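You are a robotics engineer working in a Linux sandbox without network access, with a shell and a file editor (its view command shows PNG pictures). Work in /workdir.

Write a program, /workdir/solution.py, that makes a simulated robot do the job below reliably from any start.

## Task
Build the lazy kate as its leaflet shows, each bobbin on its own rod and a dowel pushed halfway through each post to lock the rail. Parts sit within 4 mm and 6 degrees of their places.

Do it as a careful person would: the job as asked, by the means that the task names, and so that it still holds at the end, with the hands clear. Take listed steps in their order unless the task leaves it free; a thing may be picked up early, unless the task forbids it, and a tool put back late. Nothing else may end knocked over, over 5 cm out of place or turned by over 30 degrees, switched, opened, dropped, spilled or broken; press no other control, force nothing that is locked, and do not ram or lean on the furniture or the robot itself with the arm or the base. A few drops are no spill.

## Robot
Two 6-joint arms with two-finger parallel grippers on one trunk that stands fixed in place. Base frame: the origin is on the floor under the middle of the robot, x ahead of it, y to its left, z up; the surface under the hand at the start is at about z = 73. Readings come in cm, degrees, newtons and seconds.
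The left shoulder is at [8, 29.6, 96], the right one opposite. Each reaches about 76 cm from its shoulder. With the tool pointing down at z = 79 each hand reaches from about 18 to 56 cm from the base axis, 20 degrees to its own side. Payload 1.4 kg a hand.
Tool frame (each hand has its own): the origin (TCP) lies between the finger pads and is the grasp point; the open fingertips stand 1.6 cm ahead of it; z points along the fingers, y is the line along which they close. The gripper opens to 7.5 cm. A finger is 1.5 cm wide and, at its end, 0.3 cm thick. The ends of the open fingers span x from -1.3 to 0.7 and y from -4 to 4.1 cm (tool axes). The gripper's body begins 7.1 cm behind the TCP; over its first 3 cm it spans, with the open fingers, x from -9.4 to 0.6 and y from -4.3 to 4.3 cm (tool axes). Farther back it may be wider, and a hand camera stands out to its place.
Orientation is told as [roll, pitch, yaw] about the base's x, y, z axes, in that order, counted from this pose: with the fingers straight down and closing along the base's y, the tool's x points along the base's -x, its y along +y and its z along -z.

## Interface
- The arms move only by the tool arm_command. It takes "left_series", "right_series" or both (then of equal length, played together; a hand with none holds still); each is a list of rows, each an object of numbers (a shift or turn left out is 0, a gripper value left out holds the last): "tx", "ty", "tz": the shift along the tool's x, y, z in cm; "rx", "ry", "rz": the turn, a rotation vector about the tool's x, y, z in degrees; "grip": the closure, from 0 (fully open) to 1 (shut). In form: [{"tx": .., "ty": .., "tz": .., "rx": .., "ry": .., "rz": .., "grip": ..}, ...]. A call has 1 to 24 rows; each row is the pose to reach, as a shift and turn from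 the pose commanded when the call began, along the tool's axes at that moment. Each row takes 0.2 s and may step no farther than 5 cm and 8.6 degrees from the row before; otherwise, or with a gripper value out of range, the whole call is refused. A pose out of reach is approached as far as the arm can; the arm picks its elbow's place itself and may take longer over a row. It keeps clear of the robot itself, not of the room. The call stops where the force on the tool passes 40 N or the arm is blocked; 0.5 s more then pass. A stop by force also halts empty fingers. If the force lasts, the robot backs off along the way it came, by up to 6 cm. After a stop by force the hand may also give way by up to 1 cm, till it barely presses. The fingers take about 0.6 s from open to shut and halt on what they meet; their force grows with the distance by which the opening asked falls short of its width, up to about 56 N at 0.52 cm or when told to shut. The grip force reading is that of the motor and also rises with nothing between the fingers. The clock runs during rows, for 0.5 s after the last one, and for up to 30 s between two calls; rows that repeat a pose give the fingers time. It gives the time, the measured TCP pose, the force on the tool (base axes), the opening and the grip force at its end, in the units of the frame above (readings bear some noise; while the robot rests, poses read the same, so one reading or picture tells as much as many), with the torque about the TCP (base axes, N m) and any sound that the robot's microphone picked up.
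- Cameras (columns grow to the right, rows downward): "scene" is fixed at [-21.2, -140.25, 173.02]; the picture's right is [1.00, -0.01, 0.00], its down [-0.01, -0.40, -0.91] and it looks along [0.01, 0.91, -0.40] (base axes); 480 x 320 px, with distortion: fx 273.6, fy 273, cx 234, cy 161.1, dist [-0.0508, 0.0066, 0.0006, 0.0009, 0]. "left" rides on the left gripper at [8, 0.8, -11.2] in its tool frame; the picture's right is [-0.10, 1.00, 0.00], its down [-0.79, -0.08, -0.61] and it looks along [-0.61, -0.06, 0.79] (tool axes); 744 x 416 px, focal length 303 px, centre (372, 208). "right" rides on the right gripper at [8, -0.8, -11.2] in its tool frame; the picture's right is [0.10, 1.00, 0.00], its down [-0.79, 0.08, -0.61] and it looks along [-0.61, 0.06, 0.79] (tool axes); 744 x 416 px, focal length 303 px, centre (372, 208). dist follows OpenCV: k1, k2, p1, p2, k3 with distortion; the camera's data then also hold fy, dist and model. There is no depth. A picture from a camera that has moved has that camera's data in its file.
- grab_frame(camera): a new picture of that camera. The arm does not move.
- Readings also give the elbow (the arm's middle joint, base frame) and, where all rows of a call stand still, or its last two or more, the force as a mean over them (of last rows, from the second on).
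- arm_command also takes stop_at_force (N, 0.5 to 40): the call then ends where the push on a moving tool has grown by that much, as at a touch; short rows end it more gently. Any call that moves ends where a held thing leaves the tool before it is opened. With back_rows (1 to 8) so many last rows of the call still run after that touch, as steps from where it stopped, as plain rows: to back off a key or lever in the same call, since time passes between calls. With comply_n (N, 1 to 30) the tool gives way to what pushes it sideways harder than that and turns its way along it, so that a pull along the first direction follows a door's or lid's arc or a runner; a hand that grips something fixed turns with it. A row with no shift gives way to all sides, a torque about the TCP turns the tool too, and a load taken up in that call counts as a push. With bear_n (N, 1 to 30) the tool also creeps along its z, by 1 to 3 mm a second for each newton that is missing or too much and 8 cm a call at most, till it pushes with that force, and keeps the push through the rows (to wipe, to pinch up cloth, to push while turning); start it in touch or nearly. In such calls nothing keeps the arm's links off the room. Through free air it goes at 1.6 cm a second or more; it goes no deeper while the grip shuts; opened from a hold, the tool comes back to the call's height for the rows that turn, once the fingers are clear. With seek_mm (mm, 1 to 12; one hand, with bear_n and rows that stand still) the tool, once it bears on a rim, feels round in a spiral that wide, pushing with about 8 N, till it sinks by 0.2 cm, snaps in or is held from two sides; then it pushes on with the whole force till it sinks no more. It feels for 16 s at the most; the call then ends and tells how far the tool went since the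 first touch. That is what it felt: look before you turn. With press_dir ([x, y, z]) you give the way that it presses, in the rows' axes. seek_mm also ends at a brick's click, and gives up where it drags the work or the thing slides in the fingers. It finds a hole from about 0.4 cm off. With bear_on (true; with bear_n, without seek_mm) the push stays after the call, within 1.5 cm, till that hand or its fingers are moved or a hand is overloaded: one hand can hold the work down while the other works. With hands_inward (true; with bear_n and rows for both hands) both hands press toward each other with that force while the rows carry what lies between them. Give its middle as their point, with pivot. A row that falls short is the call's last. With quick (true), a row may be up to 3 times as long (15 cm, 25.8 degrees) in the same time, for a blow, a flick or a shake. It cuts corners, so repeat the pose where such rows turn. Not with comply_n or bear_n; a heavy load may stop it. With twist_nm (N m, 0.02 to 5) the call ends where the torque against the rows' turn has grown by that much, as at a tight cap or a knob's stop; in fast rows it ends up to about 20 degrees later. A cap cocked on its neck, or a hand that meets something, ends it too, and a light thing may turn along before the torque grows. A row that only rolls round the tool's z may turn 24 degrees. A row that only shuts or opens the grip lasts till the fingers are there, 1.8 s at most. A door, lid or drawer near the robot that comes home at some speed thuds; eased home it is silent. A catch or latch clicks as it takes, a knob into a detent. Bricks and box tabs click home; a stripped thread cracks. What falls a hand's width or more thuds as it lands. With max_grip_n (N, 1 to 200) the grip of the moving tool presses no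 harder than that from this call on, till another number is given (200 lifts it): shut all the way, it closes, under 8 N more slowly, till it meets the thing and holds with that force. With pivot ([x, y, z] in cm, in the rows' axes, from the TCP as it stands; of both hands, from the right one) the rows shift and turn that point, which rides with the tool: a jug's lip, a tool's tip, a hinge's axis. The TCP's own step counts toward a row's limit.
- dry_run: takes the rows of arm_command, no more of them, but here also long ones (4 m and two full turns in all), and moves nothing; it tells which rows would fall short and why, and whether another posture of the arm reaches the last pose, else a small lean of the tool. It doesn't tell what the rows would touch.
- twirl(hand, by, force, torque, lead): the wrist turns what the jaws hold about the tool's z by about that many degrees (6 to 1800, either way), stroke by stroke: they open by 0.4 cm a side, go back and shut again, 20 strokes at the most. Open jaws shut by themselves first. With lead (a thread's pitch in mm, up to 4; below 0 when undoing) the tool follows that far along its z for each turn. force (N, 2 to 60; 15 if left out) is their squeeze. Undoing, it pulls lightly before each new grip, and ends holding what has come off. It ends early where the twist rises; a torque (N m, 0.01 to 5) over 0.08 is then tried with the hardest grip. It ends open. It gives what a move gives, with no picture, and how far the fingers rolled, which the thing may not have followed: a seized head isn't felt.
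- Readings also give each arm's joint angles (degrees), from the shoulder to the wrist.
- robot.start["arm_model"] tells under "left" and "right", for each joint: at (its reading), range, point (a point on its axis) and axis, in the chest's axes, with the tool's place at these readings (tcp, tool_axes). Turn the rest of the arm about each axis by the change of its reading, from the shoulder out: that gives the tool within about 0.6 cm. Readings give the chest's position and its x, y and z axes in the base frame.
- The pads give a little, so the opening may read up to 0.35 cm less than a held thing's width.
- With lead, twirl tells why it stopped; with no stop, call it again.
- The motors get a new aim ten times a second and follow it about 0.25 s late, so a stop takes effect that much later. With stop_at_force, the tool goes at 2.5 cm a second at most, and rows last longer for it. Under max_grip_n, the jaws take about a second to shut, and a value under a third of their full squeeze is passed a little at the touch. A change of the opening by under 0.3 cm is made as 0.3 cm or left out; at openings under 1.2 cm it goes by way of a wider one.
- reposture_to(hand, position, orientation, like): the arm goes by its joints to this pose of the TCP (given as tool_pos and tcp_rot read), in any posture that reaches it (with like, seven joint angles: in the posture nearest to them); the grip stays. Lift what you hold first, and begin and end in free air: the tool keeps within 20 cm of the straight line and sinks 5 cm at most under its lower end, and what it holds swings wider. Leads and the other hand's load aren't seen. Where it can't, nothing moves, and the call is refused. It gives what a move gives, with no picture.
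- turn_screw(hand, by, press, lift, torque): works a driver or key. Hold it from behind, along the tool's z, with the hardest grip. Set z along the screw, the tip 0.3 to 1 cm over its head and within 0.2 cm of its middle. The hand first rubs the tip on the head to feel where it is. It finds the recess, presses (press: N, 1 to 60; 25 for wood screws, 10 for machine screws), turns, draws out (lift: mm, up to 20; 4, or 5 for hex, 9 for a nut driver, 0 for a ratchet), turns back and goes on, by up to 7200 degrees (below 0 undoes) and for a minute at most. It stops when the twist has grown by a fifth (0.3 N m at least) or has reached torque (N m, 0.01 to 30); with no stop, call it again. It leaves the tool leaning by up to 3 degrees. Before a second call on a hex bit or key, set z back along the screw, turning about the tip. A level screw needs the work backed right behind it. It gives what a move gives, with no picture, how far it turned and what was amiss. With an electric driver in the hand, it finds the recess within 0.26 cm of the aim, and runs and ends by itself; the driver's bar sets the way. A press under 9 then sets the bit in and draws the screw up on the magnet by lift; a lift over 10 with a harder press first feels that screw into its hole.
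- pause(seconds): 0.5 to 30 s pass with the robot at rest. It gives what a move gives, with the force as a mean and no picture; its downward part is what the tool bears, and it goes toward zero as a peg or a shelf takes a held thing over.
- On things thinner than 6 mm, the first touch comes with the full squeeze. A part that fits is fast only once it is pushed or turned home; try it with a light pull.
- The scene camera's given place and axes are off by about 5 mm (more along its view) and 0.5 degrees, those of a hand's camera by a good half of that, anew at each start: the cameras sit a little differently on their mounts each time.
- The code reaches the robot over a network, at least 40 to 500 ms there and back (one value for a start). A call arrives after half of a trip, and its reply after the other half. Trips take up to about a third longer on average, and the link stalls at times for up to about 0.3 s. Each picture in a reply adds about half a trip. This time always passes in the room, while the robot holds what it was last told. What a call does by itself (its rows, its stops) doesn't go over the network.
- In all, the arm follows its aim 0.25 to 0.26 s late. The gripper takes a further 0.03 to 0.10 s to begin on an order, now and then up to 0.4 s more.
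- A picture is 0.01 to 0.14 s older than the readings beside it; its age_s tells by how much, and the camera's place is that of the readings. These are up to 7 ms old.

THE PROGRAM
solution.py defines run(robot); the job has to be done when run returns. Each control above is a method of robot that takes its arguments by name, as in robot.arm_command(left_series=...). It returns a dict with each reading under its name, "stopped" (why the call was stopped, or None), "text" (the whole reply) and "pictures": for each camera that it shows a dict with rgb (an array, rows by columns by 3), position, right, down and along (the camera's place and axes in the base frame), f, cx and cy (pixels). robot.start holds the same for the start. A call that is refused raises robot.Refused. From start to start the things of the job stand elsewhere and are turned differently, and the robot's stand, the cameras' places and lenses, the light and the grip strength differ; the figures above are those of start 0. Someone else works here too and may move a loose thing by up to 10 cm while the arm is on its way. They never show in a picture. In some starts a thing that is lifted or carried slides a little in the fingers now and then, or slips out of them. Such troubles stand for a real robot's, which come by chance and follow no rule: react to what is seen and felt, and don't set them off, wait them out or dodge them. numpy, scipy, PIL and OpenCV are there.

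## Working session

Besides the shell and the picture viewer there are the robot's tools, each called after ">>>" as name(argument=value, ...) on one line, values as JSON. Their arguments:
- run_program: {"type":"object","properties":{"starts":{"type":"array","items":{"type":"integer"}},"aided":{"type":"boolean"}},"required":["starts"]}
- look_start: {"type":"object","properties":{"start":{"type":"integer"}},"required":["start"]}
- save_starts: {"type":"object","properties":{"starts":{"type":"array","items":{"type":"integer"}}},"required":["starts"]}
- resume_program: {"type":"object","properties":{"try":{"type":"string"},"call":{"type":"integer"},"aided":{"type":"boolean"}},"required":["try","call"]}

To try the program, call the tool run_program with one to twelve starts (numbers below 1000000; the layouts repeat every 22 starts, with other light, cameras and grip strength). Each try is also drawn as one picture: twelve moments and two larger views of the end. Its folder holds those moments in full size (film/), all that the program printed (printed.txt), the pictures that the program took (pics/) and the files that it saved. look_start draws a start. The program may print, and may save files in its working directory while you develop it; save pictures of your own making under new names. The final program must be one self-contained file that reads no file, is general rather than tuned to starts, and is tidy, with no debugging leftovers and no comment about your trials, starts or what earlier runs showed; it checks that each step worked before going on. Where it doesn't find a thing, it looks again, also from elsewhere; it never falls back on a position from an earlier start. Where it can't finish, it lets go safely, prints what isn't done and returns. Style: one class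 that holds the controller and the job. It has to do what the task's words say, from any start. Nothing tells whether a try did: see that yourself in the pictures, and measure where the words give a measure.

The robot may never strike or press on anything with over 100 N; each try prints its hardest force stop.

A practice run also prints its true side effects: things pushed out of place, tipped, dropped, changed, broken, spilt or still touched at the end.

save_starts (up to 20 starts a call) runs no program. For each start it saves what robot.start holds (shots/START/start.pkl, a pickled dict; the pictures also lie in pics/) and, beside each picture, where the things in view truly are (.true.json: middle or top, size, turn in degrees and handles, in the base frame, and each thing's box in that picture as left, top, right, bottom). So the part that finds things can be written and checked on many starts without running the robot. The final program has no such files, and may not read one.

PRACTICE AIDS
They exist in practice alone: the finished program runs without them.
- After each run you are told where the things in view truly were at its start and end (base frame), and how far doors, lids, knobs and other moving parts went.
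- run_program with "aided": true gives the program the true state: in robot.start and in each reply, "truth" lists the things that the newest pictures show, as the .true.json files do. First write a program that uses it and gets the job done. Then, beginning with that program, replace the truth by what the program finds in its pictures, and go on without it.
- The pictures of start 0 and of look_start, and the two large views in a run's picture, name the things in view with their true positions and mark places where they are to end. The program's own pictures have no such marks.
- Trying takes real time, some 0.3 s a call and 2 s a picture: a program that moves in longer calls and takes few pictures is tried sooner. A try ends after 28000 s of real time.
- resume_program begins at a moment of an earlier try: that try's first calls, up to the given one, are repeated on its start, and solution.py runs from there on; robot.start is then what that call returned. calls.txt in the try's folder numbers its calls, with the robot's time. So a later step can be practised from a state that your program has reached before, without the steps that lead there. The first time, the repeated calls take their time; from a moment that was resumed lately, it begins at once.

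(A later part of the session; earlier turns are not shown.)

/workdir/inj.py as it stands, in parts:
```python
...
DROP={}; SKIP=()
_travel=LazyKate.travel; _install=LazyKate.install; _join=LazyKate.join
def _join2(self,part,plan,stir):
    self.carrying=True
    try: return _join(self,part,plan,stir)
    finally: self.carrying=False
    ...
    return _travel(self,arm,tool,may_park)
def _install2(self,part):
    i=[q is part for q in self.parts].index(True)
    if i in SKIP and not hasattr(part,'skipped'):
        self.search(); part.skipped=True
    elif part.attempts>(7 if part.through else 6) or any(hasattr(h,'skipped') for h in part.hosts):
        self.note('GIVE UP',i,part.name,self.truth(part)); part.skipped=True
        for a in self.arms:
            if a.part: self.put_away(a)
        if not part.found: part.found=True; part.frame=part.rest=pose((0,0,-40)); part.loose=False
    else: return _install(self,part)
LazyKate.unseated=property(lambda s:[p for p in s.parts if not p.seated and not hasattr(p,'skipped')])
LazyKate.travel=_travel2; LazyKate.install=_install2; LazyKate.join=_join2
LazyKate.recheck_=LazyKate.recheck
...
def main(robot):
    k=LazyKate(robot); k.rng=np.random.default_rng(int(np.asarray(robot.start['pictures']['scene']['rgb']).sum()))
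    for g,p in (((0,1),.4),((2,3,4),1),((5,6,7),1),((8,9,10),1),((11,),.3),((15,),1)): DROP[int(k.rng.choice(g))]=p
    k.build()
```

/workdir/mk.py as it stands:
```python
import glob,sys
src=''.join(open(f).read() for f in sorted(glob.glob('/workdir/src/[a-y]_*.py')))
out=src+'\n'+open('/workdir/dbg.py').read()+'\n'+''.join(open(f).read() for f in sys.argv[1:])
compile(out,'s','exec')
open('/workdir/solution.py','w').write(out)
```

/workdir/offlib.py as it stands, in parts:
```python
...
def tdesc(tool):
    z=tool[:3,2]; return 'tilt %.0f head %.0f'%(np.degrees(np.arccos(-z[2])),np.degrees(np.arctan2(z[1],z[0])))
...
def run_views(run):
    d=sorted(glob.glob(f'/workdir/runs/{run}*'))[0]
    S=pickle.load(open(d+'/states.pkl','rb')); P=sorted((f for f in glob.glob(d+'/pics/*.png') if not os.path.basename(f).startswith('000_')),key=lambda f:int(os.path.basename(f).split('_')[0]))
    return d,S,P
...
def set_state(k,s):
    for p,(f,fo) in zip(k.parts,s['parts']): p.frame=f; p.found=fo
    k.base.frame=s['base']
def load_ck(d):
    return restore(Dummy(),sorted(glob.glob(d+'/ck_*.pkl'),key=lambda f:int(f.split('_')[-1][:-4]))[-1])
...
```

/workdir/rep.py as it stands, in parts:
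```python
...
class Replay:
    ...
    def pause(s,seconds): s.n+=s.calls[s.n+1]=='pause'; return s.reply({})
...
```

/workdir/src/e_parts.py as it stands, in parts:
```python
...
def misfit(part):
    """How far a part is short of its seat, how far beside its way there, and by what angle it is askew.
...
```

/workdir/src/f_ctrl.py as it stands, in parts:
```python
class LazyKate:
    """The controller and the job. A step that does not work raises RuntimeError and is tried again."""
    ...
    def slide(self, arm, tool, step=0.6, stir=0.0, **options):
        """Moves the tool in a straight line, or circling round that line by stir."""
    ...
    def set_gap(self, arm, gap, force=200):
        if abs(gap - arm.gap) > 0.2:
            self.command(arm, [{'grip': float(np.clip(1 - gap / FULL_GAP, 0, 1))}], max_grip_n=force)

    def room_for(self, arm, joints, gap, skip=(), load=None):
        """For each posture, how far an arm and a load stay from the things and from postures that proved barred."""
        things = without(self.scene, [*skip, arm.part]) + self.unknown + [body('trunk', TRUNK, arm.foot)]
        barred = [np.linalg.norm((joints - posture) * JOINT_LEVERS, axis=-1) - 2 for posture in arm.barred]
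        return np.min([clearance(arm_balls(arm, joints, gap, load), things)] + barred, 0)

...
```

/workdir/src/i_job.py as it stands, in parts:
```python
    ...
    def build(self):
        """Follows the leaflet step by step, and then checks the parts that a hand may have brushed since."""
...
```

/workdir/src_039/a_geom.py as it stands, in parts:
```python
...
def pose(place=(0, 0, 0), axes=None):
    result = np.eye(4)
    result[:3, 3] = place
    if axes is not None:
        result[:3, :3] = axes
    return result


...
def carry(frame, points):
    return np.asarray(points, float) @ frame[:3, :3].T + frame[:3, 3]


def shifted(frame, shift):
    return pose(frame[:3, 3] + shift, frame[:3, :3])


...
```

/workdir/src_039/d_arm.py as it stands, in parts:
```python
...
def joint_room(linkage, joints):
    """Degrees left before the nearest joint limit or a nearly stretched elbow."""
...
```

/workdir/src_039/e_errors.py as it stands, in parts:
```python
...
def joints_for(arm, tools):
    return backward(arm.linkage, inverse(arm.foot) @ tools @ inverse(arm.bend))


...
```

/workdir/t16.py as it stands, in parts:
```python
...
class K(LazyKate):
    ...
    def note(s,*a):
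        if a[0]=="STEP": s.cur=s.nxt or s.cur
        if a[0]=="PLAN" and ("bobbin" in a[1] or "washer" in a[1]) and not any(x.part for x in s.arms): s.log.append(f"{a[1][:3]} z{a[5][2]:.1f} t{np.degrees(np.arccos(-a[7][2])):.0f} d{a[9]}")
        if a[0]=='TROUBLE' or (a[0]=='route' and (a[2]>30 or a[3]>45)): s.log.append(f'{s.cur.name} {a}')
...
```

```bash
cd /workdir; cat > t70.py <<'E'
exec(open('/workdir/offlib.py').read())
d,S,P=run_views('040_start144'); k=load_ck(d)
a=k.left
for n in (798,800,822,824,894,939,941,957):
    s=next(s for s in S if s['n']==n); set_state(k,s); T=s['tool']; j=joints_for(a,T)
    for dz in (0,2.5):
        j=joints_for(a,T@pose((0,0,dz))); print(n,(T@pose((0,0,dz)))[:3,3],tdesc(T),T[:3,1],j,'slack %.1f'%joint_room(a.linkage,j),'room',k.room_for(a,j,2.5))
E
python t70.py; python ov.py 040_start144 798 800 894 941; sed -n 1,142p src/d_arm.py
```

```text
798 [5.49 5.6  9.77] tilt 13 head -17 [-0.06  0.99 -0.08] [-12.75  56.21 -35.04 -33.53  -1.33  15.64] slack 25.2 room 0.12013456298779202
798 [6.03 5.43 7.33] tilt 13 head -17 [-0.06  0.99 -0.08] [-12.81  59.23 -35.17 -36.43  -1.32  15.71] slack 25.1 room 0.2775505528503257
800 [5.95 5.38 6.71] tilt 13 head -18 [-0.05  1.   -0.08] [-12.89  60.15 -35.52 -36.47  -1.41  15.35] slack 24.7 room 0.2813913959144134
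800 [6.47 5.21 4.27] tilt 13 head -18 [-0.05  1.   -0.08] [-12.96  63.59 -36.54 -38.89  -1.39  15.42] slack 23.7 room -0.19130703320216358
822 [5.3  5.35 9.64] tilt 12 head -14 [-0.05  1.   -0.06] [-13.37  57.11 -36.54 -32.07  -0.55  15.14] slack 23.7 room -0.06481039722248105
822 [5.82 5.22 7.2 ] tilt 12 head -14 [-0.05  1.   -0.06] [-13.4   60.03 -36.47 -35.06  -0.55  15.16] slack 23.8 room 0.08228381250249805
824 [5.99 4.9  6.83] tilt 13 head -14 [-0.04  1.   -0.07] [-13.69  60.25 -36.02 -36.29  -0.54  15.36] slack 24.2 room 0.1333438852811355
824 [6.52 4.76 4.39] tilt 13 head -14 [-0.04  1.   -0.07] [-13.72  63.71 -37.07 -38.69  -0.53  15.39] slack 23.2 room 0.041262932675683484
894 [ 5.13  3.94 10.  ] tilt 12 head 6 [0.01 1.   0.02] [-16.63  59.87 -42.73 -27.28   4.16  14.2 ] slack 17.5 room 0.12705735699262377
894 [5.64 4.   7.55] tilt 12 head 6 [0.01 1.   0.02] [-16.43  62.45 -42.09 -30.52   4.12  14.  ] slack 18.2 room -0.04685402203585687
939 [ 5.28  4.42 10.06] tilt 12 head 11 [0.01 1.   0.04] [-16.36  60.75 -44.55 -25.89   4.93  13.73] slack 15.7 room 0.25147657505462184
939 [5.77 4.52 7.61] tilt 12 head 11 [0.01 1.   0.04] [-16.12  63.22 -43.71 -29.21   4.89  13.5 ] slack 16.5 room 0.11490783864207343
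941 [5.8  4.53 6.42] tilt 12 head 13 [0.01 1.   0.05] [-16.19  64.18 -42.83 -30.86   5.18  13.53] slack 17.4 room 0.11730049821632349
941 [6.29 4.64 3.97] tilt 12 head 13 [0.01 1.   0.05] [-15.94  67.33 -43.39 -33.47   5.14  13.29] slack 16.8 room -0.1757529638142158
957 [5.19 5.51 9.66] tilt 13 head -15 [-0.05  1.   -0.08] [-13.08  54.95 -32.46 -35.2   -0.91  15.38] slack 27.8 room -0.206862034675107
957 [5.75 5.36 7.23] tilt 13 head -15 [-0.05  1.   -0.08] [-13.12  58.04 -32.67 -38.08  -0.9   15.43] slack 27.6 room -0.03857994245840901
# ---------------------------------------------------------------- the arms

TOOL_DOWN = np.diag([-1.0, 1.0, -1.0])
FULL_GAP = 7.5
TAKING_PLAY, LEAVING_PLAY = 1.8, 0.8
JOINT_LEVERS = np.array([0.8, 0.8, 0.6, 0.35, 0.3, 0.2])

# A finger's outline from its own camera, as (x, y beyond the pad, z) in the tool frame.
FINGER_BACK = np.array([(0.6, 0.31, 1.55), (0.6, 0.455, 0.8), (0.6, 0.6, -0.11), (0.6, 0.745, -0.9),
                        (0.6, 0.985, -1.65), (0.6, 1.265, -2.3), (0.6, 1.5, -2.95), (0.6, 1.745, -3.45)])
FINGER_PAD = np.array([(0.5, 0.05, 1.6), (-0.45, 0.05, 1.6), (-0.9, 0.055, 1.16), (-1.27, 0.06, 0.77),
                       (-1.6, 0.05, 0.33), (-1.96, 0.065, -0.04), (-2.33, 0.08, -0.4)])
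FINGER_ROOT = np.array([(0.6, 2.7, -5.2), (0.6, 2.9, -7), (-9.4, 2.9, -7), (-9.4, 0, -6), (-5, 0, -3.4), (0.6, 0, -7)])
# Balls (x, y, z, radius) that cover one finger and the rest of the hand.
FINGER_BALLS = np.array([(x, radius, z, radius) for z, radius, xs in [
    (1.38, 0.22, (0.4, 0.0, -0.4)), (0.6, 0.27, (0.35, -0.4, -1.1)), (-0.5, 0.38, (0.25, -0.9, -2.0)),
    (-1.9, 0.58, (0.05, -1.5, -3.0)), (-3.5, 0.9, (-0.25, -2.3, -4.3)), (-5.6, 1.35, (-0.7, -3.2, -5.7, -8.1))]
    for x in xs])
HAND_BALLS = np.array([(x, y, -8.2, 1.6) for x in (-0.9, -3.3, -5.7, -8.0) for y in (-3.4, -1.1, 1.1, 3.4)]
                      + [(-4.4, 0, -11.5, 3.2), (-4.4, 0, -14.5, 3.2), (-4.4, 0, -17.5, 3.5), (-8.0, 0, -11, 1.8),
                         (0.5, 0, -12.7, 1.0), (3, 0, -12.6, 1.1), (5.5, 0, -12.4, 1.3), (8.6, 0, -12.1, 2.6)])


def tool_axes(tilt, heading, roll=0.0):
    """Axes of a tool that leans forward from pointing down, towards a heading, rolled about its own z."""
    return turn((0, 0, heading)) @ turn((0, -tilt, 0)) @ TOOL_DOWN @ turn((0, 0, roll))


def spin(axis, angles):
    """Rotation matrices about one of the three axes."""
    cosine, sine = np.cos(np.radians(angles)), np.sin(np.radians(angles))
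    result = np.zeros(np.shape(angles) + (3, 3))
    first, second = (axis + 1) % 3, (axis + 2) % 3
    result[..., axis, axis] = 1
    result[..., first, first] = result[..., second, second] = cosine
    result[..., second, first], result[..., first, second] = sine, -sine
    return result


def make_linkage(model, chest):
    """The arm's links in its reference posture: upper arm up, forearm ahead, tool down. Joints count from there."""
    joints, reference = [0, 1, 3, 4, 5, 6], np.array([0, 0, 90, 90, 90, 0])
    points = np.vstack([np.array(model['point'])[joints], model['tcp']]) + chest
    axes = unit(np.array(model['axis'], float)[joints])
    for k, change in enumerate(reference - np.array(model['at'])[joints]):
        motion = twisted(np.eye(4), np.r_[0, 0, 0, axes[k] * change], points[k])
        points[k:], axes[k:] = carry(motion, points[k:]), axes[k:] @ motion[:3, :3].T
    points[4, :2] = points[5, :2]
    limits = (np.array(model['range'])[joints] - reference[:, None]) * np.sign(axes.sum(1))[:, None]
    return SimpleNamespace(foot=points[0], links=np.diff(points[[0, 1, 2, 3, 4, 6]], axis=0), limits=np.sort(limits))


def forward(linkage, joints):
    """Tool poses for joint angles (any number by 6), with a point on each joint's axis and the axes."""
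    joints = np.asarray(joints, float)
    frames = [spin(2, joints[..., 0])]
    for k, axis in enumerate((1, 1, 1, 0, 2)):
        frames.append(frames[-1] @ spin(axis, joints[..., k + 1]))
    points = [np.broadcast_to(linkage.foot, joints.shape[:-1] + (3,))]
    for k, link in zip((0, 1, 2, 3, 5), linkage.links):
        points.append(points[-1] + frames[k] @ link)
    tool = np.zeros(joints.shape[:-1] + (4, 4))
    tool[..., :3, :3], tool[..., :3, 3], tool[..., 3, 3] = frames[5] @ TOOL_DOWN, points[5], 1
    axes = [frame[..., axis] for frame, axis in zip(frames, (2, 1, 1, 1, 0, 2))]
    return tool, np.stack(points[:5] + points[4:5], -2), np.stack(axes, -2)


def backward(linkage, tools):
    """Joint angles, elbow up, for tool poses. Out of reach, the arm comes out stretched."""
    axes = tools[..., :3, :3] @ TOOL_DOWN
    wrist = tools[..., :3, 3] - axes @ linkage.links[4] - linkage.foot
    swing = np.degrees(np.arctan2(wrist[..., 1], wrist[..., 0]))
    local = spin(2, -swing) @ axes
    pitch = np.arctan2(local[..., 0, 2], local[..., 2, 2])
    side = -np.arcsin(np.clip(local[..., 1, 2], -1, 1))
    roll = np.arctan2(local[..., 1, 0], local[..., 1, 1])
    offset, upper, fore, drop = linkage.links[:4, 2] + 1j * linkage.links[:4, 0]
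    span = wrist[..., 2] + 1j * np.hypot(wrist[..., 0], wrist[..., 1]) - offset - drop * np.exp(1j * pitch)
    bend = np.arccos(np.clip((abs(span) ** 2 - abs(upper) ** 2 - abs(fore) ** 2) / (2 * abs(upper * fore)), -1, 1))
    elbow = bend - np.angle(fore / upper)
    shoulder = np.angle(span / (upper + fore * np.exp(1j * elbow)))
    rest = np.degrees(np.stack([shoulder, elbow, pitch - shoulder - elbow, side, roll], -1))
    return np.concatenate([swing[..., None], rest], -1)


def joint_room(linkage, joints):
    """Degrees left before the nearest joint limit or a nearly stretched elbow."""
    stretched = -np.degrees(np.arctan2(linkage.links[2, 0], linkage.links[2, 2]))
    room = np.minimum(joints - linkage.limits[:, 0], linkage.limits[:, 1] - joints)
    room[..., 2] = np.minimum(room[..., 2], joints[..., 2] - stretched - 16)
    room[..., 4] -= 10
    return room.min(-1)


def sag_torques(points, axes):
    """Roughly the torque that the arm's own weight puts on each joint, in N m."""
    centres = np.array([(points[1] + points[2]) / 2, (points[2] + points[3]) / 2, points[4], points[4] - 6 * axes[5]])
    weights = np.array([15, 10, 4.5, 9]) * (np.array([1, 2, 3, 5]) >= np.arange(6)[:, None])
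    moments = (cross(centres - points[:, None], -Z) * weights[..., None]).sum(1) / 100
    return (moments * axes).sum(1)


def hand_balls(gap):
    """Balls that cover a hand, for one gap between its fingers or for each of many."""
    finger = FINGER_BALLS + np.asarray(gap)[..., None, None] * (0, 0.5, 0, 0)
    rest = np.broadcast_to(HAND_BALLS, finger.shape[:-2] + HAND_BALLS.shape)
    return np.concatenate([finger, finger * (1, -1, 1, 1), rest], -2)


def shape_balls(solids):
    """Balls that roughly fill a shape."""
    balls = []
    for solid in solids:
        if solid.colour == 'hole':
            continue
        radius = min(solid.half.min(), 1.2)
        counts = np.ceil((solid.half - radius) / max(radius, 0.5) - 0.05).astype(int) + 1
        spans = [np.linspace(radius - half, half - radius, count) for half, count in zip(solid.half, counts)]
        grid = np.stack(np.meshgrid(*spans), -1).reshape(-1, 3)
        if solid.kind == 'cylinder':
            rim = np.abs(grid[:, :2]).max(1) > solid.half[0] - radius - 1e-6
            grid = grid[rim]
            grid[:, :2] = unit(grid[:, :2]) * (solid.half[0] - radius)
        balls.append(np.column_stack([carry(solid.frame, grid), np.full(len(grid), radius)]))
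    return np.vstack(balls)


def place_balls(frames, balls):
    """Balls carried by each of some poses."""
    centres = balls[..., :3] @ np.swapaxes(frames[..., :3, :3], -1, -2) + frames[..., None, :3, 3]
    return np.concatenate([centres, np.broadcast_to(balls[..., 3:], centres.shape[:-1] + (1,))], -1)


def link_balls(points):
    """Balls along the upper arm, the forearm and the wrist, from the joints' points."""
    steps = [(1, 0.6, 4.5), (1, 0.8, 4.5), (1, 1.0, 5.5), (2, 0.2, 5.0), (2, 0.4, 4.0), (2, 0.6, 4.0), (2, 0.8, 4.0),
             (2, 1.0, 4.8), (3, 0.6, 5.0), (3, 1.0, 5.8)]
    centres = np.stack([points[..., k, :] * (1 - share) + points[..., k + 1, :] * share for k, share, _ in steps], -2)
    radii = np.broadcast_to(np.array(steps)[:, 2:], centres.shape[:-1] + (1,))
    return np.concatenate([centres, radii], -1)
```

View /workdir/v/m.png

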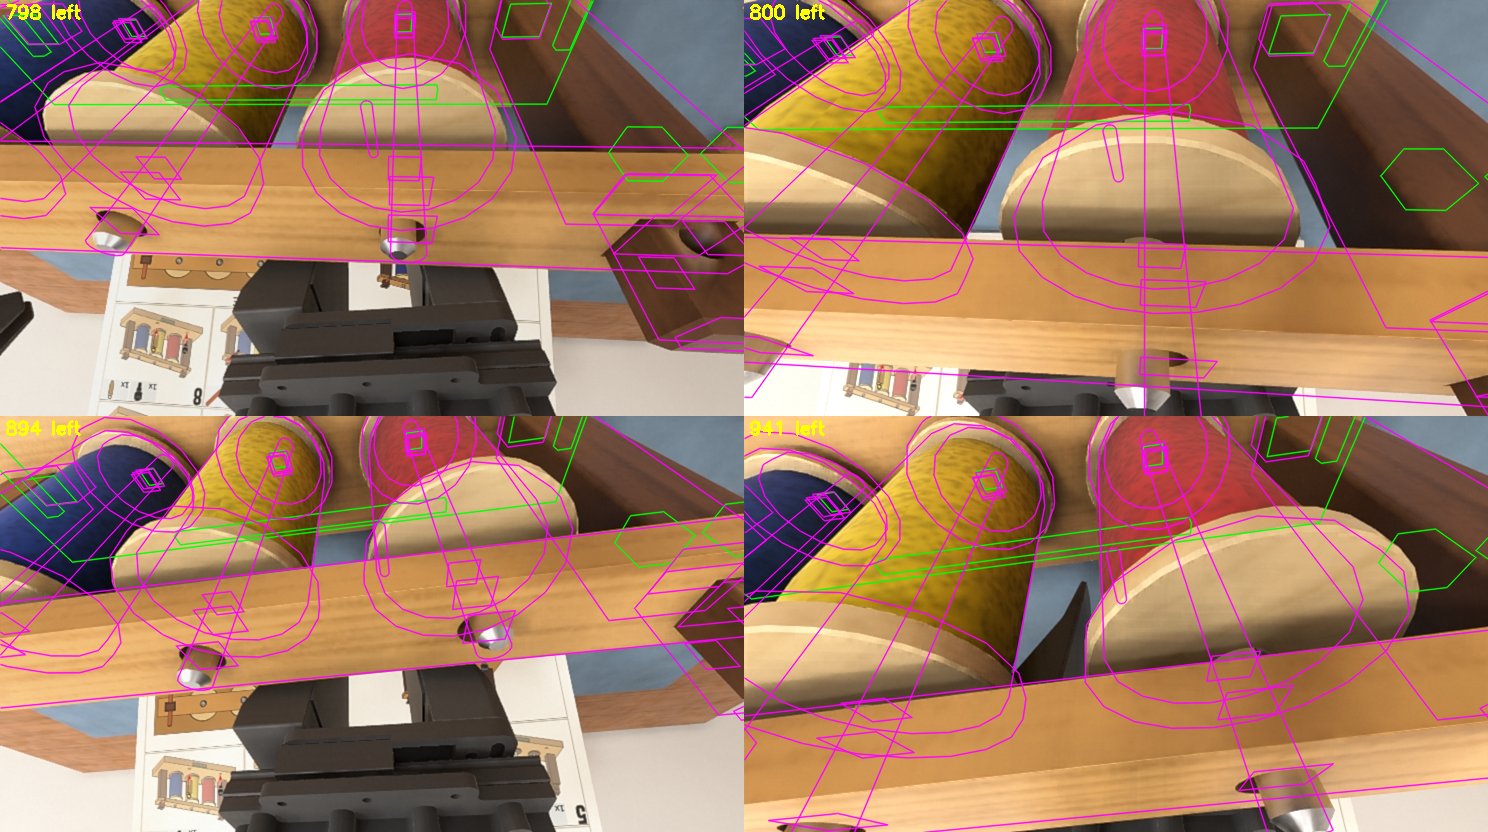

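```bash
cd /workdir; python - <<'E'
s=open('inj.py').read()
a=s.index("def _join2"); b=s.index("def _install2")
new='''_approach=LazyKate.approach
def _approach2(self,arm,*a,**o):
    p=arm.part
    if p and not hasattr(p,'dropped'):
        i=[q is p for q in self.parts].index(True); p.calls=getattr(p,'calls',0)+1
        if i in DROP and p.calls>DROP[i]:
            p.dropped=True; self.slide(arm,shifted(arm.tool,self.rng.normal(0,.15,3)+p.seat[:3,2]*self.rng.uniform(0,1)))
            self.note('DROP',i,p.name,carry(p.frame,p.middle),vars(misfit(p)))
            arm.part=None; self.set_gap(arm,arm.gap+.8); self.robot.pause(seconds=.5); self.slide(arm,arm.tool@pose((0,0,-4))); arm.part=p; self.set_gap(arm,0)
    return _approach(self,arm,*a,**o)
'''
s=s[:a]+new+s[b:]
s=s.replace("LazyKate.travel=_travel2; LazyKate.install=_install2; LazyKate.join=_join2","LazyKate.approach=_approach2; LazyKate.install=_install2")
s=s[:s.index("    for g,p in")]+'''    for g,p in (((0,1),.6),((2,3,4),.7),((5,6,7),.8),((8,9,10),.8),((11,),.8),((12,13),.5),((14,),.5),((15,),.6)):
        if k.rng.uniform()<p: DROP[int(k.rng.choice(g))]=int(k.rng.integers(3))
    k.build()
'''
open('inj3.py','w').write(s)
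E
cat inj3.py | head -20; python mk.py inj3.py
```

```text
# practice only: lets parts fall on their way, to exercise the recovery
DROP={}; SKIP=()
_travel=LazyKate.travel; _install=LazyKate.install; _join=LazyKate.join
_approach=LazyKate.approach
def _approach2(self,arm,*a,**o):
    p=arm.part
    if p and not hasattr(p,'dropped'):
        i=[q is p for q in self.parts].index(True); p.calls=getattr(p,'calls',0)+1
        if i in DROP and p.calls>DROP[i]:
            p.dropped=True; self.slide(arm,shifted(arm.tool,self.rng.normal(0,.15,3)+p.seat[:3,2]*self.rng.uniform(0,1)))
            self.note('DROP',i,p.name,carry(p.frame,p.middle),vars(misfit(p)))
            arm.part=None; self.set_gap(arm,arm.gap+.8); self.robot.pause(seconds=.5); self.slide(arm,arm.tool@pose((0,0,-4))); arm.part=p; self.set_gap(arm,0)
    return _approach(self,arm,*a,**o)
def _install2(self,part):
    i=[q is part for q in self.parts].index(True)
    if i in SKIP and not hasattr(part,'skipped'):
        self.search(); part.skipped=True
    elif part.attempts>(7 if part.through else 6) or any(hasattr(h,'skipped') for h in part.hosts):
        self.note('GIVE UP',i,part.name,self.truth(part)); part.skipped=True
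```

```bash
cd /workdir; sed -i 's/ self.slide(arm,arm.tool@pose((0,0,-4))); arm.part=p/ arm.part=p/; s/self.rng.uniform(0,1)))$/self.rng.uniform(0,1.5)))/' inj3.py; grep -n "DROP'" -B1 -A1 inj3.py; python mk.py inj3.py
```

```text
11-            p.dropped=True; self.slide(arm,shifted(arm.tool,self.rng.normal(0,.15,3)+p.seat[:3,2]*self.rng.uniform(0,1.5)))
12:            self.note('DROP',i,p.name,carry(p.frame,p.middle),vars(misfit(p)))
13-            arm.part=None; self.set_gap(arm,arm.gap+.8); self.robot.pause(seconds=.5); arm.part=p; self.set_gap(arm,0)
```

>>> run_program(starts=[151,152,153,154,155,156,157,158,159,160])

```text
start 151: the program ran to its end; ended at 1855 s after 989 calls; force stops 0; side effects: none; picture: runs/041_start151/film.png
truly, at the start (base frame, cm): steel bobbin rod middle [56.5, 35.0, 81.4], turned -90.0 degrees; leather brake washer middle [36.5, 36.0, 74.9], turned -90.0 degrees; red plying bobbin middle [47.0, -27.9, 78.9], turned -3.0 degrees; steel bobbin rod middle [56.5, 28.5, 81.4], turned -90.0 degrees; leather brake washer middle [36.5, 28.5, 74.9], turned -90.0 degrees; yellow plying bobbin middle [58.8, -6.5, 78.9], turned -45.0 degrees; leather brake washer middle [36.5, 21.0, 74.9], turned -90.0 degrees; blue plying bobbin middle [65.4, -36.6, 78.9], turned -36.0 degrees; end post middle [46.5, 33.0, 82.3], turned -90.0 degrees; locking dowel middle [34.0, -26.0, 75.4], turned -90.0 degrees; end post middle [46.5, 24.0, 82.3], turned -90.0 degrees; locking dowel middle [34.0, -32.0, 75.4], turned -90.0 degrees; top rail middle [32.5, -2.0, 75.3], turned -90.0 degrees; wooden yarn guide middle [56.5, -39.0, 78.3], turned -90.0 degrees; black tension peg middle [44.8, -38.4, 76.2], turned 88.0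 degrees; lazy kate base middle [46.5, -2.0, 75.1], turned -90.0 degrees
truly, at the end (base frame, cm): steel bobbin rod middle [47.7, 5.0, 81.9], turned 34.0 degrees; red plying bobbin middle [47.8, 5.0, 81.3], turned 57.0 degrees; steel bobbin rod middle [47.7, -2.0, 81.9], turned -120.0 degrees; yellow plying bobbin middle [47.8, -2.0, 81.8], turned -113.0 degrees; steel bobbin rod middle [47.8, -9.0, 81.9], turned -123.0 degrees; blue plying bobbin middle [47.8, -9.0, 81.8], turned 43.0 degrees; end post middle [47.7, 10.8, 82.7], turned -90.0 degrees; locking dowel middle [47.8, -14.9, 89.1], turned -91.0 degrees; end post middle [47.8, -14.8, 82.7], turned -91.0 degrees; locking dowel middle [47.9, 10.8, 89.1], turned -90.0 degrees; top rail middle [47.7, -2.0, 88.1], turned -90.0 degrees; wooden yarn guide middle [42.8, -5.5, 78.9], turned -90.0 degrees; black tension peg middle [43.0, 8.0, 77.0], turned 118.0 degrees
The lazy kate is built.
calls 989 real 1816 cpu 265

start 152: the program ran to its end; ended at 1644 s after 918 calls; force stops 0; side effects: none; picture: runs/041_start152/film.png
truly, at the start (base frame, cm): steel bobbin rod middle [56.5, 45.0, 81.4], turned -90.0 degrees; leather brake washer middle [36.5, 46.0, 74.9], turned -90.0 degrees; red plying bobbin middle [35.3, -11.2, 78.9], turned -93.0 degrees; steel bobbin rod middle [56.5, 38.5, 81.4], turned -90.0 degrees; leather brake washer middle [36.5, 38.5, 74.9], turned -90.0 degrees; yellow plying bobbin middle [64.1, -25.8, 78.9], turned 23.0 degrees; steel bobbin rod middle [56.5, 32.0, 81.4], turned -90.0 degrees; leather brake washer middle [36.5, 31.0, 74.9], turned -90.0 degrees; blue plying bobbin middle [46.8, -14.6, 78.9], turned -68.0 degrees; end post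 middle [46.5, 43.0, 82.3], turned -90.0 degrees; locking dowel middle [34.0, -16.0, 75.4], turned -90.0 degrees; end post middle [46.5, 34.0, 82.3], turned -90.0 degrees; locking dowel middle [34.0, -22.0, 75.4], turned -90.0 degrees; top rail middle [36.9, 8.5, 74.5], turned 93.0 degrees; wooden yarn guide middle [56.5, -29.0, 78.3], turned -90.0 degrees; black tension peg middle [53.3, -21.2, 76.2], turned -97.0 degrees
truly, at the end (base frame, cm): steel bobbin rod middle [47.8, 15.1, 81.9], turned -101.0 degrees; red plying bobbin middle [47.8, 15.0, 81.8], turned -111.0 degrees; steel bobbin rod middle [47.8, 8.1, 81.9], turned -135.0 degrees; yellow plying bobbin middle [47.9, 8.1, 81.8], turned 29.0 degrees; steel bobbin rod middle [47.8, 1.1, 81.9], turned -123.0 degrees; leather brake washer middle [47.8, 1.0, 76.5], turned -169.0 degrees; blue plying bobbin middle [47.9, 1.0, 81.8], turned -79.0 degrees; end post middle [47.9, 20.9, 82.7], turned -90.0 degrees; locking dowel middle [47.6, -4.8, 89.1], turned -91.0 degrees; end post middle [47.8, -4.7, 82.7], turned -91.0 degrees; locking dowel middle [47.8, 20.9, 89.1], turned 89.0 degrees; top rail middle [47.8, 8.0, 88.1], turned 90.0 degrees; wooden yarn guide middle [42.9, 4.6, 78.9], turned -90.0 degrees; black tension peg middle [43.1, 18.0, 77.0], turned -59.0 degrees; lazy kate base middle [46.6, 8.0, 75.1], turned -90.0 degrees
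The lazy kate is built.
calls 918 real 1733 cpu 259

start 153: the program ran to its end; ended at 1206 s after 688 calls; force stops 1, the hardest at 44 N; side effects: none; picture: runs/041_start153/film.png
truly, at the start (base frame, cm): steel bobbin rod middle [56.5, 40.0, 81.4], turned -90.0 degrees; leather brake washer middle [36.5, 41.0, 74.9], turned -90.0 degrees; red plying bobbin middle [42.0, -35.7, 78.9], turned 115.0 degrees; steel bobbin rod middle [56.5, 33.5, 81.4], turned -90.0 degrees; leather brake washer middle [36.5, 33.5, 74.9], turned -90.0 degrees; yellow plying bobbin middle [63.0, -30.3, 78.9], turned -27.0 degrees; steel bobbin rod middle [56.5, 27.0, 81.4], turned -90.0 degrees; leather brake washer middle [36.5, 26.0, 74.9], turned -90.0 degrees; blue plying bobbin middle [48.4, -19.2, 78.9], turned -46.0 degrees; end post middle [46.5, 38.0, 82.3], turned -90.0 degrees; locking dowel middle [34.0, -21.0, 75.4], turned -90.0 degrees; end post middle [46.5, 29.0, 82.3], turned -90.0 degrees; locking dowel middle [34.0, -27.0, 75.4], turned -90.0 degrees; top rail middle [32.5, -1.7, 75.1], turned -76.0 degrees; wooden yarn guide middle [56.5, -34.0, 78.3], turned -90.0 degrees; black tension peg middle [28.1, -28.0, 76.2], turned -71.0 degrees
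truly, at the end (base frame, cm): steel bobbin rod middle [47.7, 9.9, 81.9], turned -104.0 degrees; red plying bobbin middle [47.7, 9.9, 81.8], turned 174.0 degrees; steel bobbin rod middle [47.7, 3.0, 81.9], turned -124.0 degrees; yellow plying bobbin middle [47.7, 2.9, 81.8], turned -20.0 degrees; steel bobbin rod middle [47.7, -4.0, 81.9], turned -134.0 degrees; blue plying bobbin middle [47.8, -4.0, 81.8], turned 15.0 degrees; end post middle [47.7, 15.7, 82.7], turned -90.0 degrees; locking dowel middle [47.6, -9.9, 89.1], turned -90.0 degrees; end post middle [47.8, -9.8, 82.7], turned -90.0 degrees; locking dowel middle [47.6, 15.7, 89.1], turned -90.0 degrees; top rail middle [47.7, 3.0, 88.1], turned -90.0 degrees; wooden yarn guide middle [42.8, -0.5, 78.9], turned -89.0 degrees; black tension peg middle [43.0, 12.9, 77.0], turned -11.0 degrees
The lazy kate is built.
calls 688 real 1287 cpu 180

start 154: the program ran to its end; ended at 1516 s after 801 calls; force stops 0; side effects: none; picture: runs/041_start154/film.png
truly, at the start (base frame, cm): steel bobbin rod middle [56.5, 45.0, 81.4], turned -90.0 degrees; leather brake washer middle [36.5, 46.0, 74.9], turned -90.0 degrees; red plying bobbin middle [66.3, -20.8, 78.9], turned -77.0 degrees; steel bobbin rod middle [56.5, 38.5, 81.4], turned -90.0 degrees; leather brake washer middle [36.5, 38.5, 74.9], turned -90.0 degrees; yellow plying bobbin middle [59.4, -11.7, 78.9], turned 57.0 degrees; steel bobbin rod middle [56.5, 32.0, 81.4], turned -90.0 degrees; leather brake washer middle [36.5, 31.0, 74.9], turned -90.0 degrees; blue plying bobbin middle [50.0, -17.8, 78.9], turned 162.0 degrees; end post middle [46.5, 43.0, 82.3], turned -90.0 degrees; locking dowel middle [34.0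, -16.0, 75.4], turned -90.0 degrees; end post middle [46.5, 34.0, 82.3], turned -90.0 degrees; locking dowel middle [34.0, -22.0, 75.4], turned -90.0 degrees; top rail middle [32.5, 8.0, 75.3], turned -90.0 degrees; wooden yarn guide middle [56.5, -29.0, 78.3], turned -90.0 degrees; black tension peg middle [44.3, -31.5, 76.2], turned 7.0 degrees
truly, at the end (base frame, cm): steel bobbin rod middle [47.8, 15.0, 81.9], turned -101.0 degrees; red plying bobbin middle [47.9, 15.0, 81.8], turned -32.0 degrees; steel bobbin rod middle [47.8, 8.0, 81.9], turned -135.0 degrees; yellow plying bobbin middle [47.8, 8.0, 81.8], turned 22.0 degrees; steel bobbin rod middle [47.8, 0.9, 81.9], turned -128.0 degrees; blue plying bobbin middle [47.8, 0.9, 81.8], turned 134.0 degrees; end post middle [47.8, 20.8, 82.7], turned -90.0 degrees; locking dowel middle [47.8, -4.8, 89.1], turned -90.0 degrees; end post middle [47.8, -4.8, 82.7], turned -90.0 degrees; locking dowel middle [47.8, 20.7, 89.1], turned -91.0 degrees; top rail middle [47.8, 8.0, 88.1], turned -90.0 degrees; wooden yarn guide middle [42.9, 4.5, 78.9], turned -90.0 degrees; black tension peg middle [43.1, 18.0, 77.0], turned 3.0 degrees; lazy kate base middle [46.6, 8.0, 75.1], turned -90.0 degrees
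The lazy kate is built.
calls 801 real 1597 cpu 232

start 155: the program ran to its end; ended at 1568 s after 738 calls; force stops 0; side effects: none; picture: runs/041_start155/film.png
truly, at the start (base frame, cm): steel bobbin rod middle [56.5, 40.0, 81.4], turned -90.0 degrees; leather brake washer middle [36.5, 41.0, 74.9], turned -90.0 degrees; red plying bobbin middle [29.1, -38.8, 78.9], turned 120.0 degrees; steel bobbin rod middle [56.5, 33.5, 81.4], turned -90.0 degrees; leather brake washer middle [36.5, 33.5, 74.9], turned -90.0 degrees; yellow plying bobbin middle [64.8, -25.1, 78.9], turned 23.0 degrees; steel bobbin rod middle [56.5, 27.0, 81.4], turned -90.0 degrees; leather brake washer middle [36.5, 26.0, 74.9], turned -90.0 degrees; blue plying bobbin middle [58.6, -8.7, 78.9], turned -38.0 degrees; end post middle [46.5, 38.0, 82.3], turned -90.0 degrees; locking dowel middle [34.0, -21.0, 75.4], turned -90.0 degrees; end post middle [46.5, 29.0, 82.3], turned -90.0 degrees; locking dowel middle [34.0, -27.0, 75.4], turned -90.0 degrees; top rail middle [35.2, 6.0, 74.9], turned -101.0 degrees; wooden yarn guide middle [56.5, -34.0, 78.3], turned -90.0 degrees; black tension peg middle [60.1, -37.8, 76.2], turned -129.0 degrees
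truly, at the end (base frame, cm): steel bobbin rod middle [47.8, 10.0, 81.9], turned -101.0 degrees; red plying bobbin middle [47.8, 10.0, 81.8], turned -156.0 degrees; steel bobbin rod middle [47.8, 3.0, 81.9], turned -122.0 degrees; yellow plying bobbin middle [47.8, 3.0, 81.8], turned 19.0 degrees; steel bobbin rod middle [47.8, -4.0, 81.9], turned -123.0 degrees; blue plying bobbin middle [47.9, -4.0, 81.8], turned -1.0 degrees; end post middle [47.7, 15.8, 82.7], turned -90.0 degrees; locking dowel middle [47.6, -9.8, 89.1], turned -89.0 degrees; end post middle [47.8, -9.8, 82.7], turned -90.0 degrees; locking dowel middle [47.8, 15.8, 89.1], turned -90.0 degrees; top rail middle [47.8, 2.9, 88.1], turned -90.0 degrees; wooden yarn guide middle [42.9, -0.6, 78.9], turned -90.0 degrees; black tension peg middle [43.0, 13.0, 77.0], turned -130.0 degrees
The lazy kate is built.
calls 738 real 1599 cpu 204

start 156: the program ran to its end; ended at 2226 s after 1103 calls; force stops 1, the hardest at 42 N; side effects: kate bobbin yellow on the floor; picture: runs/041_start156/film.png
truly, at the start (base frame, cm): leather brake washer middle [31.5, 36.0, 74.9], turned -90.0 degrees; red plying bobbin middle [44.7, -40.2, 78.9], turned -109.0 degrees; steel bobbin rod middle [51.5, 28.5, 81.4], turned -90.0 degrees; leather brake washer middle [31.5, 28.5, 74.9], turned -90.0 degrees; yellow plying bobbin middle [34.4, -53.9, 75.7], turned 171.0 degrees; steel bobbin rod middle [51.5, 22.0, 81.4], turned -90.0 degrees; leather brake washer middle [31.5, 21.0, 74.9], turned -90.0 degrees; blue plying bobbin middle [53.3, -11.5, 78.9], turned -48.0 degrees; end post middle [41.5, 33.0, 82.3], turned -90.0 degrees; locking dowel middle [29.0, -26.0, 75.4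], turned -90.0 degrees; end post middle [41.5, 24.0, 82.3], turned -90.0 degrees; locking dowel middle [29.0, -32.0, 75.4], turned -90.0 degrees; top rail middle [27.3, 2.7, 75.1], turned 105.0 degrees; wooden yarn guide middle [51.5, -39.0, 78.3], turned -90.0 degrees; lazy kate base middle [41.5, -2.0, 75.1], turned -90.0 degrees; blue work board middle [50.5, -2.0, 74.9], turned -90.0 degrees
truly, at the end (base frame, cm): steel bobbin rod middle [42.8, 4.9, 81.9], turned -79.0 degrees; red plying bobbin middle [42.8, 4.9, 81.8], turned -25.0 degrees; steel bobbin rod middle [42.8, -2.1, 81.9], turned -136.0 degrees; leather brake washer middle [42.8, -2.1, 76.5], turned -46.0 degrees; steel bobbin rod middle [42.8, -9.0, 81.9], turned -34.0 degrees; blue plying bobbin middle [42.8, -9.0, 81.3], turned -18.0 degrees; end post middle [42.8, 10.8, 82.7], turned -90.0 degrees; locking dowel middle [42.8, -14.9, 89.1], turned -90.0 degrees; end post middle [42.8, -14.9, 82.7], turned -90.0 degrees; locking dowel middle [42.8, 10.7, 89.1], turned -95.0 degrees; top rail middle [42.8, -2.1, 88.1], turned 90.0 degrees; wooden yarn guide middle [37.8, -5.5, 78.9], turned -90.0 degrees; black tension peg middle [38.0, 7.9, 77.0], turned -102.0 degrees; lazy kate base middle [41.6, -2.1, 75.1], turned -90.0 degrees
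The lazy kate is built.
calls 1103 real 1807 cpu 278

start 157: the program ran to its end; ended at 1560 s after 868 calls; force stops 0; side effects: none; picture: runs/041_start157/film.png
truly, at the start (base frame, cm): steel bobbin rod middle [56.5, 45.0, 81.4], turned -90.0 degrees; leather brake washer middle [36.5, 46.0, 74.9], turned -90.0 degrees; red plying bobbin middle [46.7, -21.0, 78.9], turned 179.0 degrees; steel bobbin rod middle [56.5, 38.5, 81.4], turned -90.0 degrees; leather brake washer middle [36.5, 38.5, 74.9], turned -90.0 degrees; yellow plying bobbin middle [65.3, -22.0, 78.9], turned 66.0 degrees; steel bobbin rod middle [56.5, 32.0, 81.4], turned -90.0 degrees; leather brake washer middle [36.5, 31.0, 74.9], turned -90.0 degrees; blue plying bobbin middle [55.5, -19.1, 78.9], turned 27.0 degrees; end post middle [46.5, 43.0, 82.3], turned -90.0 degrees; locking dowel middle [34.0, -16.0, 75.4], turned -90.0 degrees; end post middle [46.5, 34.0, 82.3], turned -90.0 degrees; locking dowel middle [34.0, -22.0, 75.4], turned -90.0 degrees; top rail middle [32.5, 8.0, 75.3], turned -90.0 degrees; wooden yarn guide middle [56.5, -29.0, 78.3], turned -90.0 degrees; black tension peg middle [28.5, -30.0, 76.2], turned 24.0 degrees
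truly, at the end (base frame, cm): steel bobbin rod middle [47.7, 15.0, 81.9], turned -103.0 degrees; red plying bobbin middle [47.7, 15.1, 81.8], turned -133.0 degrees; steel bobbin rod middle [47.7, 8.0, 81.9], turned -134.0 degrees; yellow plying bobbin middle [47.7, 8.0, 81.8], turned 74.0 degrees; steel bobbin rod middle [47.7, 1.0, 81.9], turned -122.0 degrees; blue plying bobbin middle [47.7, 1.0, 81.8], turned 102.0 degrees; end post middle [47.7, 20.8, 82.7], turned -90.0 degrees; locking dowel middle [47.8, -4.8, 89.1], turned -90.0 degrees; end post middle [47.8, -4.8, 82.7], turned -90.0 degrees; locking dowel middle [47.6, 20.9, 89.1], turned -90.0 degrees; top rail middle [47.7, 8.0, 88.1], turned -90.0 degrees; wooden yarn guide middle [42.8, 4.5, 78.9], turned -90.0 degrees; black tension peg middle [43.0, 18.0, 77.0], turned -177.0 degrees; lazy kate base middle [46.5, 8.0, 75.1], turned -90.0 degrees
The lazy kate is built.
calls 868 real 1638 cpu 247

start 158: the program ran to its end; ended at 2802 s after 1260 calls; force stops 0; side effects: none; picture: runs/041_start158/film.png
truly, at the start (base frame, cm): steel bobbin rod middle [51.5, 45.0, 81.4], turned -90.0 degrees; leather brake washer middle [31.5, 46.0, 74.9], turned -90.0 degrees; red plying bobbin middle [60.0, -24.0, 78.9], turned 136.0 degrees; steel bobbin rod middle [51.5, 38.5, 81.4], turned -90.0 degrees; leather brake washer middle [31.5, 38.5, 74.9], turned -90.0 degrees; yellow plying bobbin middle [41.1, -32.2, 78.9], turned 87.0 degrees; steel bobbin rod middle [51.5, 32.0, 81.4], turned -90.0 degrees; leather brake washer middle [31.5, 31.0, 74.9], turned -90.0 degrees; blue plying bobbin middle [49.3, -16.2, 78.9], turned 136.0 degrees; end post middle [41.5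, 43.0, 82.3], turned -90.0 degrees; locking dowel middle [29.0, -16.0, 75.4], turned -90.0 degrees; end post middle [41.5, 34.0, 82.3], turned -90.0 degrees; locking dowel middle [29.0, -22.0, 75.4], turned -90.0 degrees; top rail middle [23.2, 8.7, 74.5], turned 93.0 degrees; wooden yarn guide middle [51.5, -29.0, 78.3], turned -90.0 degrees; black tension peg middle [59.1, -33.8, 76.2], turned -47.0 degrees
truly, at the end (base frame, cm): steel bobbin rod middle [42.8, 14.9, 81.9], turned -102.0 degrees; red plying bobbin middle [42.8, 14.9, 81.8], turned 179.0 degrees; steel bobbin rod middle [42.7, 7.9, 81.9], turned -135.0 degrees; yellow plying bobbin middle [42.7, 7.8, 81.8], turned 142.0 degrees; steel bobbin rod middle [42.7, 0.9, 81.9], turned -124.0 degrees; blue plying bobbin middle [42.8, 0.9, 81.8], turned -177.0 degrees; end post middle [42.8, 20.7, 82.7], turned -91.0 degrees; locking dowel middle [42.8, -4.9, 89.1], turned -90.0 degrees; end post middle [42.7, -4.9, 82.7], turned -91.0 degrees; locking dowel middle [42.7, 20.7, 89.1], turned 91.0 degrees; top rail middle [42.7, 7.9, 88.1], turned 90.0 degrees; wooden yarn guide middle [37.9, 4.4, 78.9], turned -90.0 degrees; black tension peg middle [38.1, 17.9, 77.0], turned 104.0 degrees; lazy kate base middle [41.5, 7.9, 75.1], turned -90.0 degrees; blue work board middle [50.5, 7.9, 74.9], turned -90.0 degrees
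The lazy kate is built.
calls 1260 real 2749 cpu 370

start 159: the program ran to its end; ended at 1668 s after 977 calls; force stops 0; side effects: none; picture: runs/041_start159/film.png
truly, at the start (base frame, cm): leather brake washer middle [36.5, 36.0, 74.9], turned -90.0 degrees; red plying bobbin middle [48.6, -53.1, 75.7], turned 174.0 degrees; steel bobbin rod middle [56.5, 28.5, 81.4], turned -90.0 degrees; leather brake washer middle [36.5, 28.5, 74.9], turned -90.0 degrees; yellow plying bobbin middle [62.6, -40.5, 78.9], turned 1.0 degrees; steel bobbin rod middle [56.5, 22.0, 81.4], turned -90.0 degrees; leather brake washer middle [36.5, 21.0, 74.9], turned -90.0 degrees; blue plying bobbin middle [59.0, -12.7, 78.9], turned -14.0 degrees; end post middle [46.5, 33.0, 82.3], turned -90.0 degrees; locking dowel middle [34.0, -26.0, 75.4], turned -90.0 degrees; end post middle [46.5, 24.0, 82.3], turned -90.0 degrees; locking dowel middle [34.0, -32.0, 75.4], turned -90.0 degrees; top rail middle [29.9, -6.4, 74.9], turned -100.0 degrees; wooden yarn guide middle [56.5, -39.0, 78.3], turned -90.0 degrees; black tension peg middle [66.1, -32.3, 76.2], turned -3.0 degrees; lazy kate base middle [46.5, -2.0, 75.1], turned -90.0 degrees
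truly, at the end (base frame, cm): steel bobbin rod middle [47.8, 5.0, 81.9], turned -91.0 degrees; red plying bobbin middle [47.8, 5.0, 81.8], turned 161.0 degrees; steel bobbin rod middle [47.7, -2.0, 81.9], turned -169.0 degrees; yellow plying bobbin middle [47.8, -2.0, 81.8], turned 16.0 degrees; steel bobbin rod middle [47.7, -9.0, 81.9], turned -124.0 degrees; blue plying bobbin middle [47.8, -9.0, 81.8], turned 29.0 degrees; end post middle [47.8, 10.8, 82.7], turned -90.0 degrees; locking dowel middle [47.9, -14.8, 89.1], turned -94.0 degrees; end post middle [47.7, -14.8, 82.7], turned 90.0 degrees; locking dowel middle [47.8, 10.8, 89.1], turned -90.0 degrees; top rail middle [47.7, -2.0, 88.1], turned -90.0 degrees; wooden yarn guide middle [42.8, -5.4, 78.9], turned -90.0 degrees; black tension peg middle [43.0, 8.0, 77.0], turned 10.0 degrees
The lazy kate is built.
calls 977 real 1718 cpu 299

start 160: the program ran to its end; ended at 1183 s after 682 calls; force stops 0; side effects: none; picture: runs/041_start160/film.png
truly, at the start (base frame, cm): leather brake washer middle [31.5, 36.0, 74.9], turned -90.0 degrees; red plying bobbin middle [37.7, -39.7, 78.9], turned -58.0 degrees; steel bobbin rod middle [51.5, 28.5, 81.4], turned -90.0 degrees; leather brake washer middle [31.5, 28.5, 74.9], turned -90.0 degrees; yellow plying bobbin middle [27.6, -43.0, 78.9], turned 131.0 degrees; steel bobbin rod middle [51.5, 22.0, 81.4], turned -90.0 degrees; leather brake washer middle [31.5, 21.0, 74.9], turned -90.0 degrees; blue plying bobbin middle [53.8, -19.9, 78.9], turned -46.0 degrees; end post middle [41.5, 33.0, 82.3], turned -90.0 degrees; locking dowel middle [29.0, -26.0, 75.4], turned -90.0 degrees; end post middle [41.5, 24.0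, 82.3], turned -90.0 degrees; locking dowel middle [29.0, -32.0, 75.4], turned -90.0 degrees; top rail middle [27.5, -2.0, 75.3], turned -90.0 degrees; wooden yarn guide middle [51.5, -39.0, 78.3], turned -90.0 degrees; black tension peg middle [57.5, -33.2, 76.2], turned 5.0 degrees; lazy kate base middle [41.5, -2.0, 75.1], turned -90.0 degrees
truly, at the end (base frame, cm): steel bobbin rod middle [42.8, 5.0, 81.9], turned -77.0 degrees; red plying bobbin middle [42.8, 5.0, 81.8], turned 1.0 degrees; steel bobbin rod middle [42.8, -2.0, 81.9], turned -137.0 degrees; yellow plying bobbin middle [42.8, -2.0, 81.8], turned -125.0 degrees; steel bobbin rod middle [42.8, -9.0, 81.9], turned -123.0 degrees; blue plying bobbin middle [42.7, -9.0, 81.8], turned -48.0 degrees; end post middle [42.8, 10.8, 82.7], turned -90.0 degrees; locking dowel middle [42.8, -14.8, 89.1], turned -91.0 degrees; end post middle [42.8, -14.8, 82.7], turned -91.0 degrees; locking dowel middle [42.7, 10.9, 89.1], turned -92.0 degrees; top rail middle [42.8, -2.0, 88.1], turned -90.0 degrees; wooden yarn guide middle [37.9, -5.5, 78.9], turned -90.0 degrees; black tension peg middle [38.0, 8.0, 77.0], turned 38.0 degrees; lazy kate base middle [41.6, -2.0, 75.1], turned -90.0 degrees
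The lazy kate is built.
calls 682 real 1316 cpu 179
```

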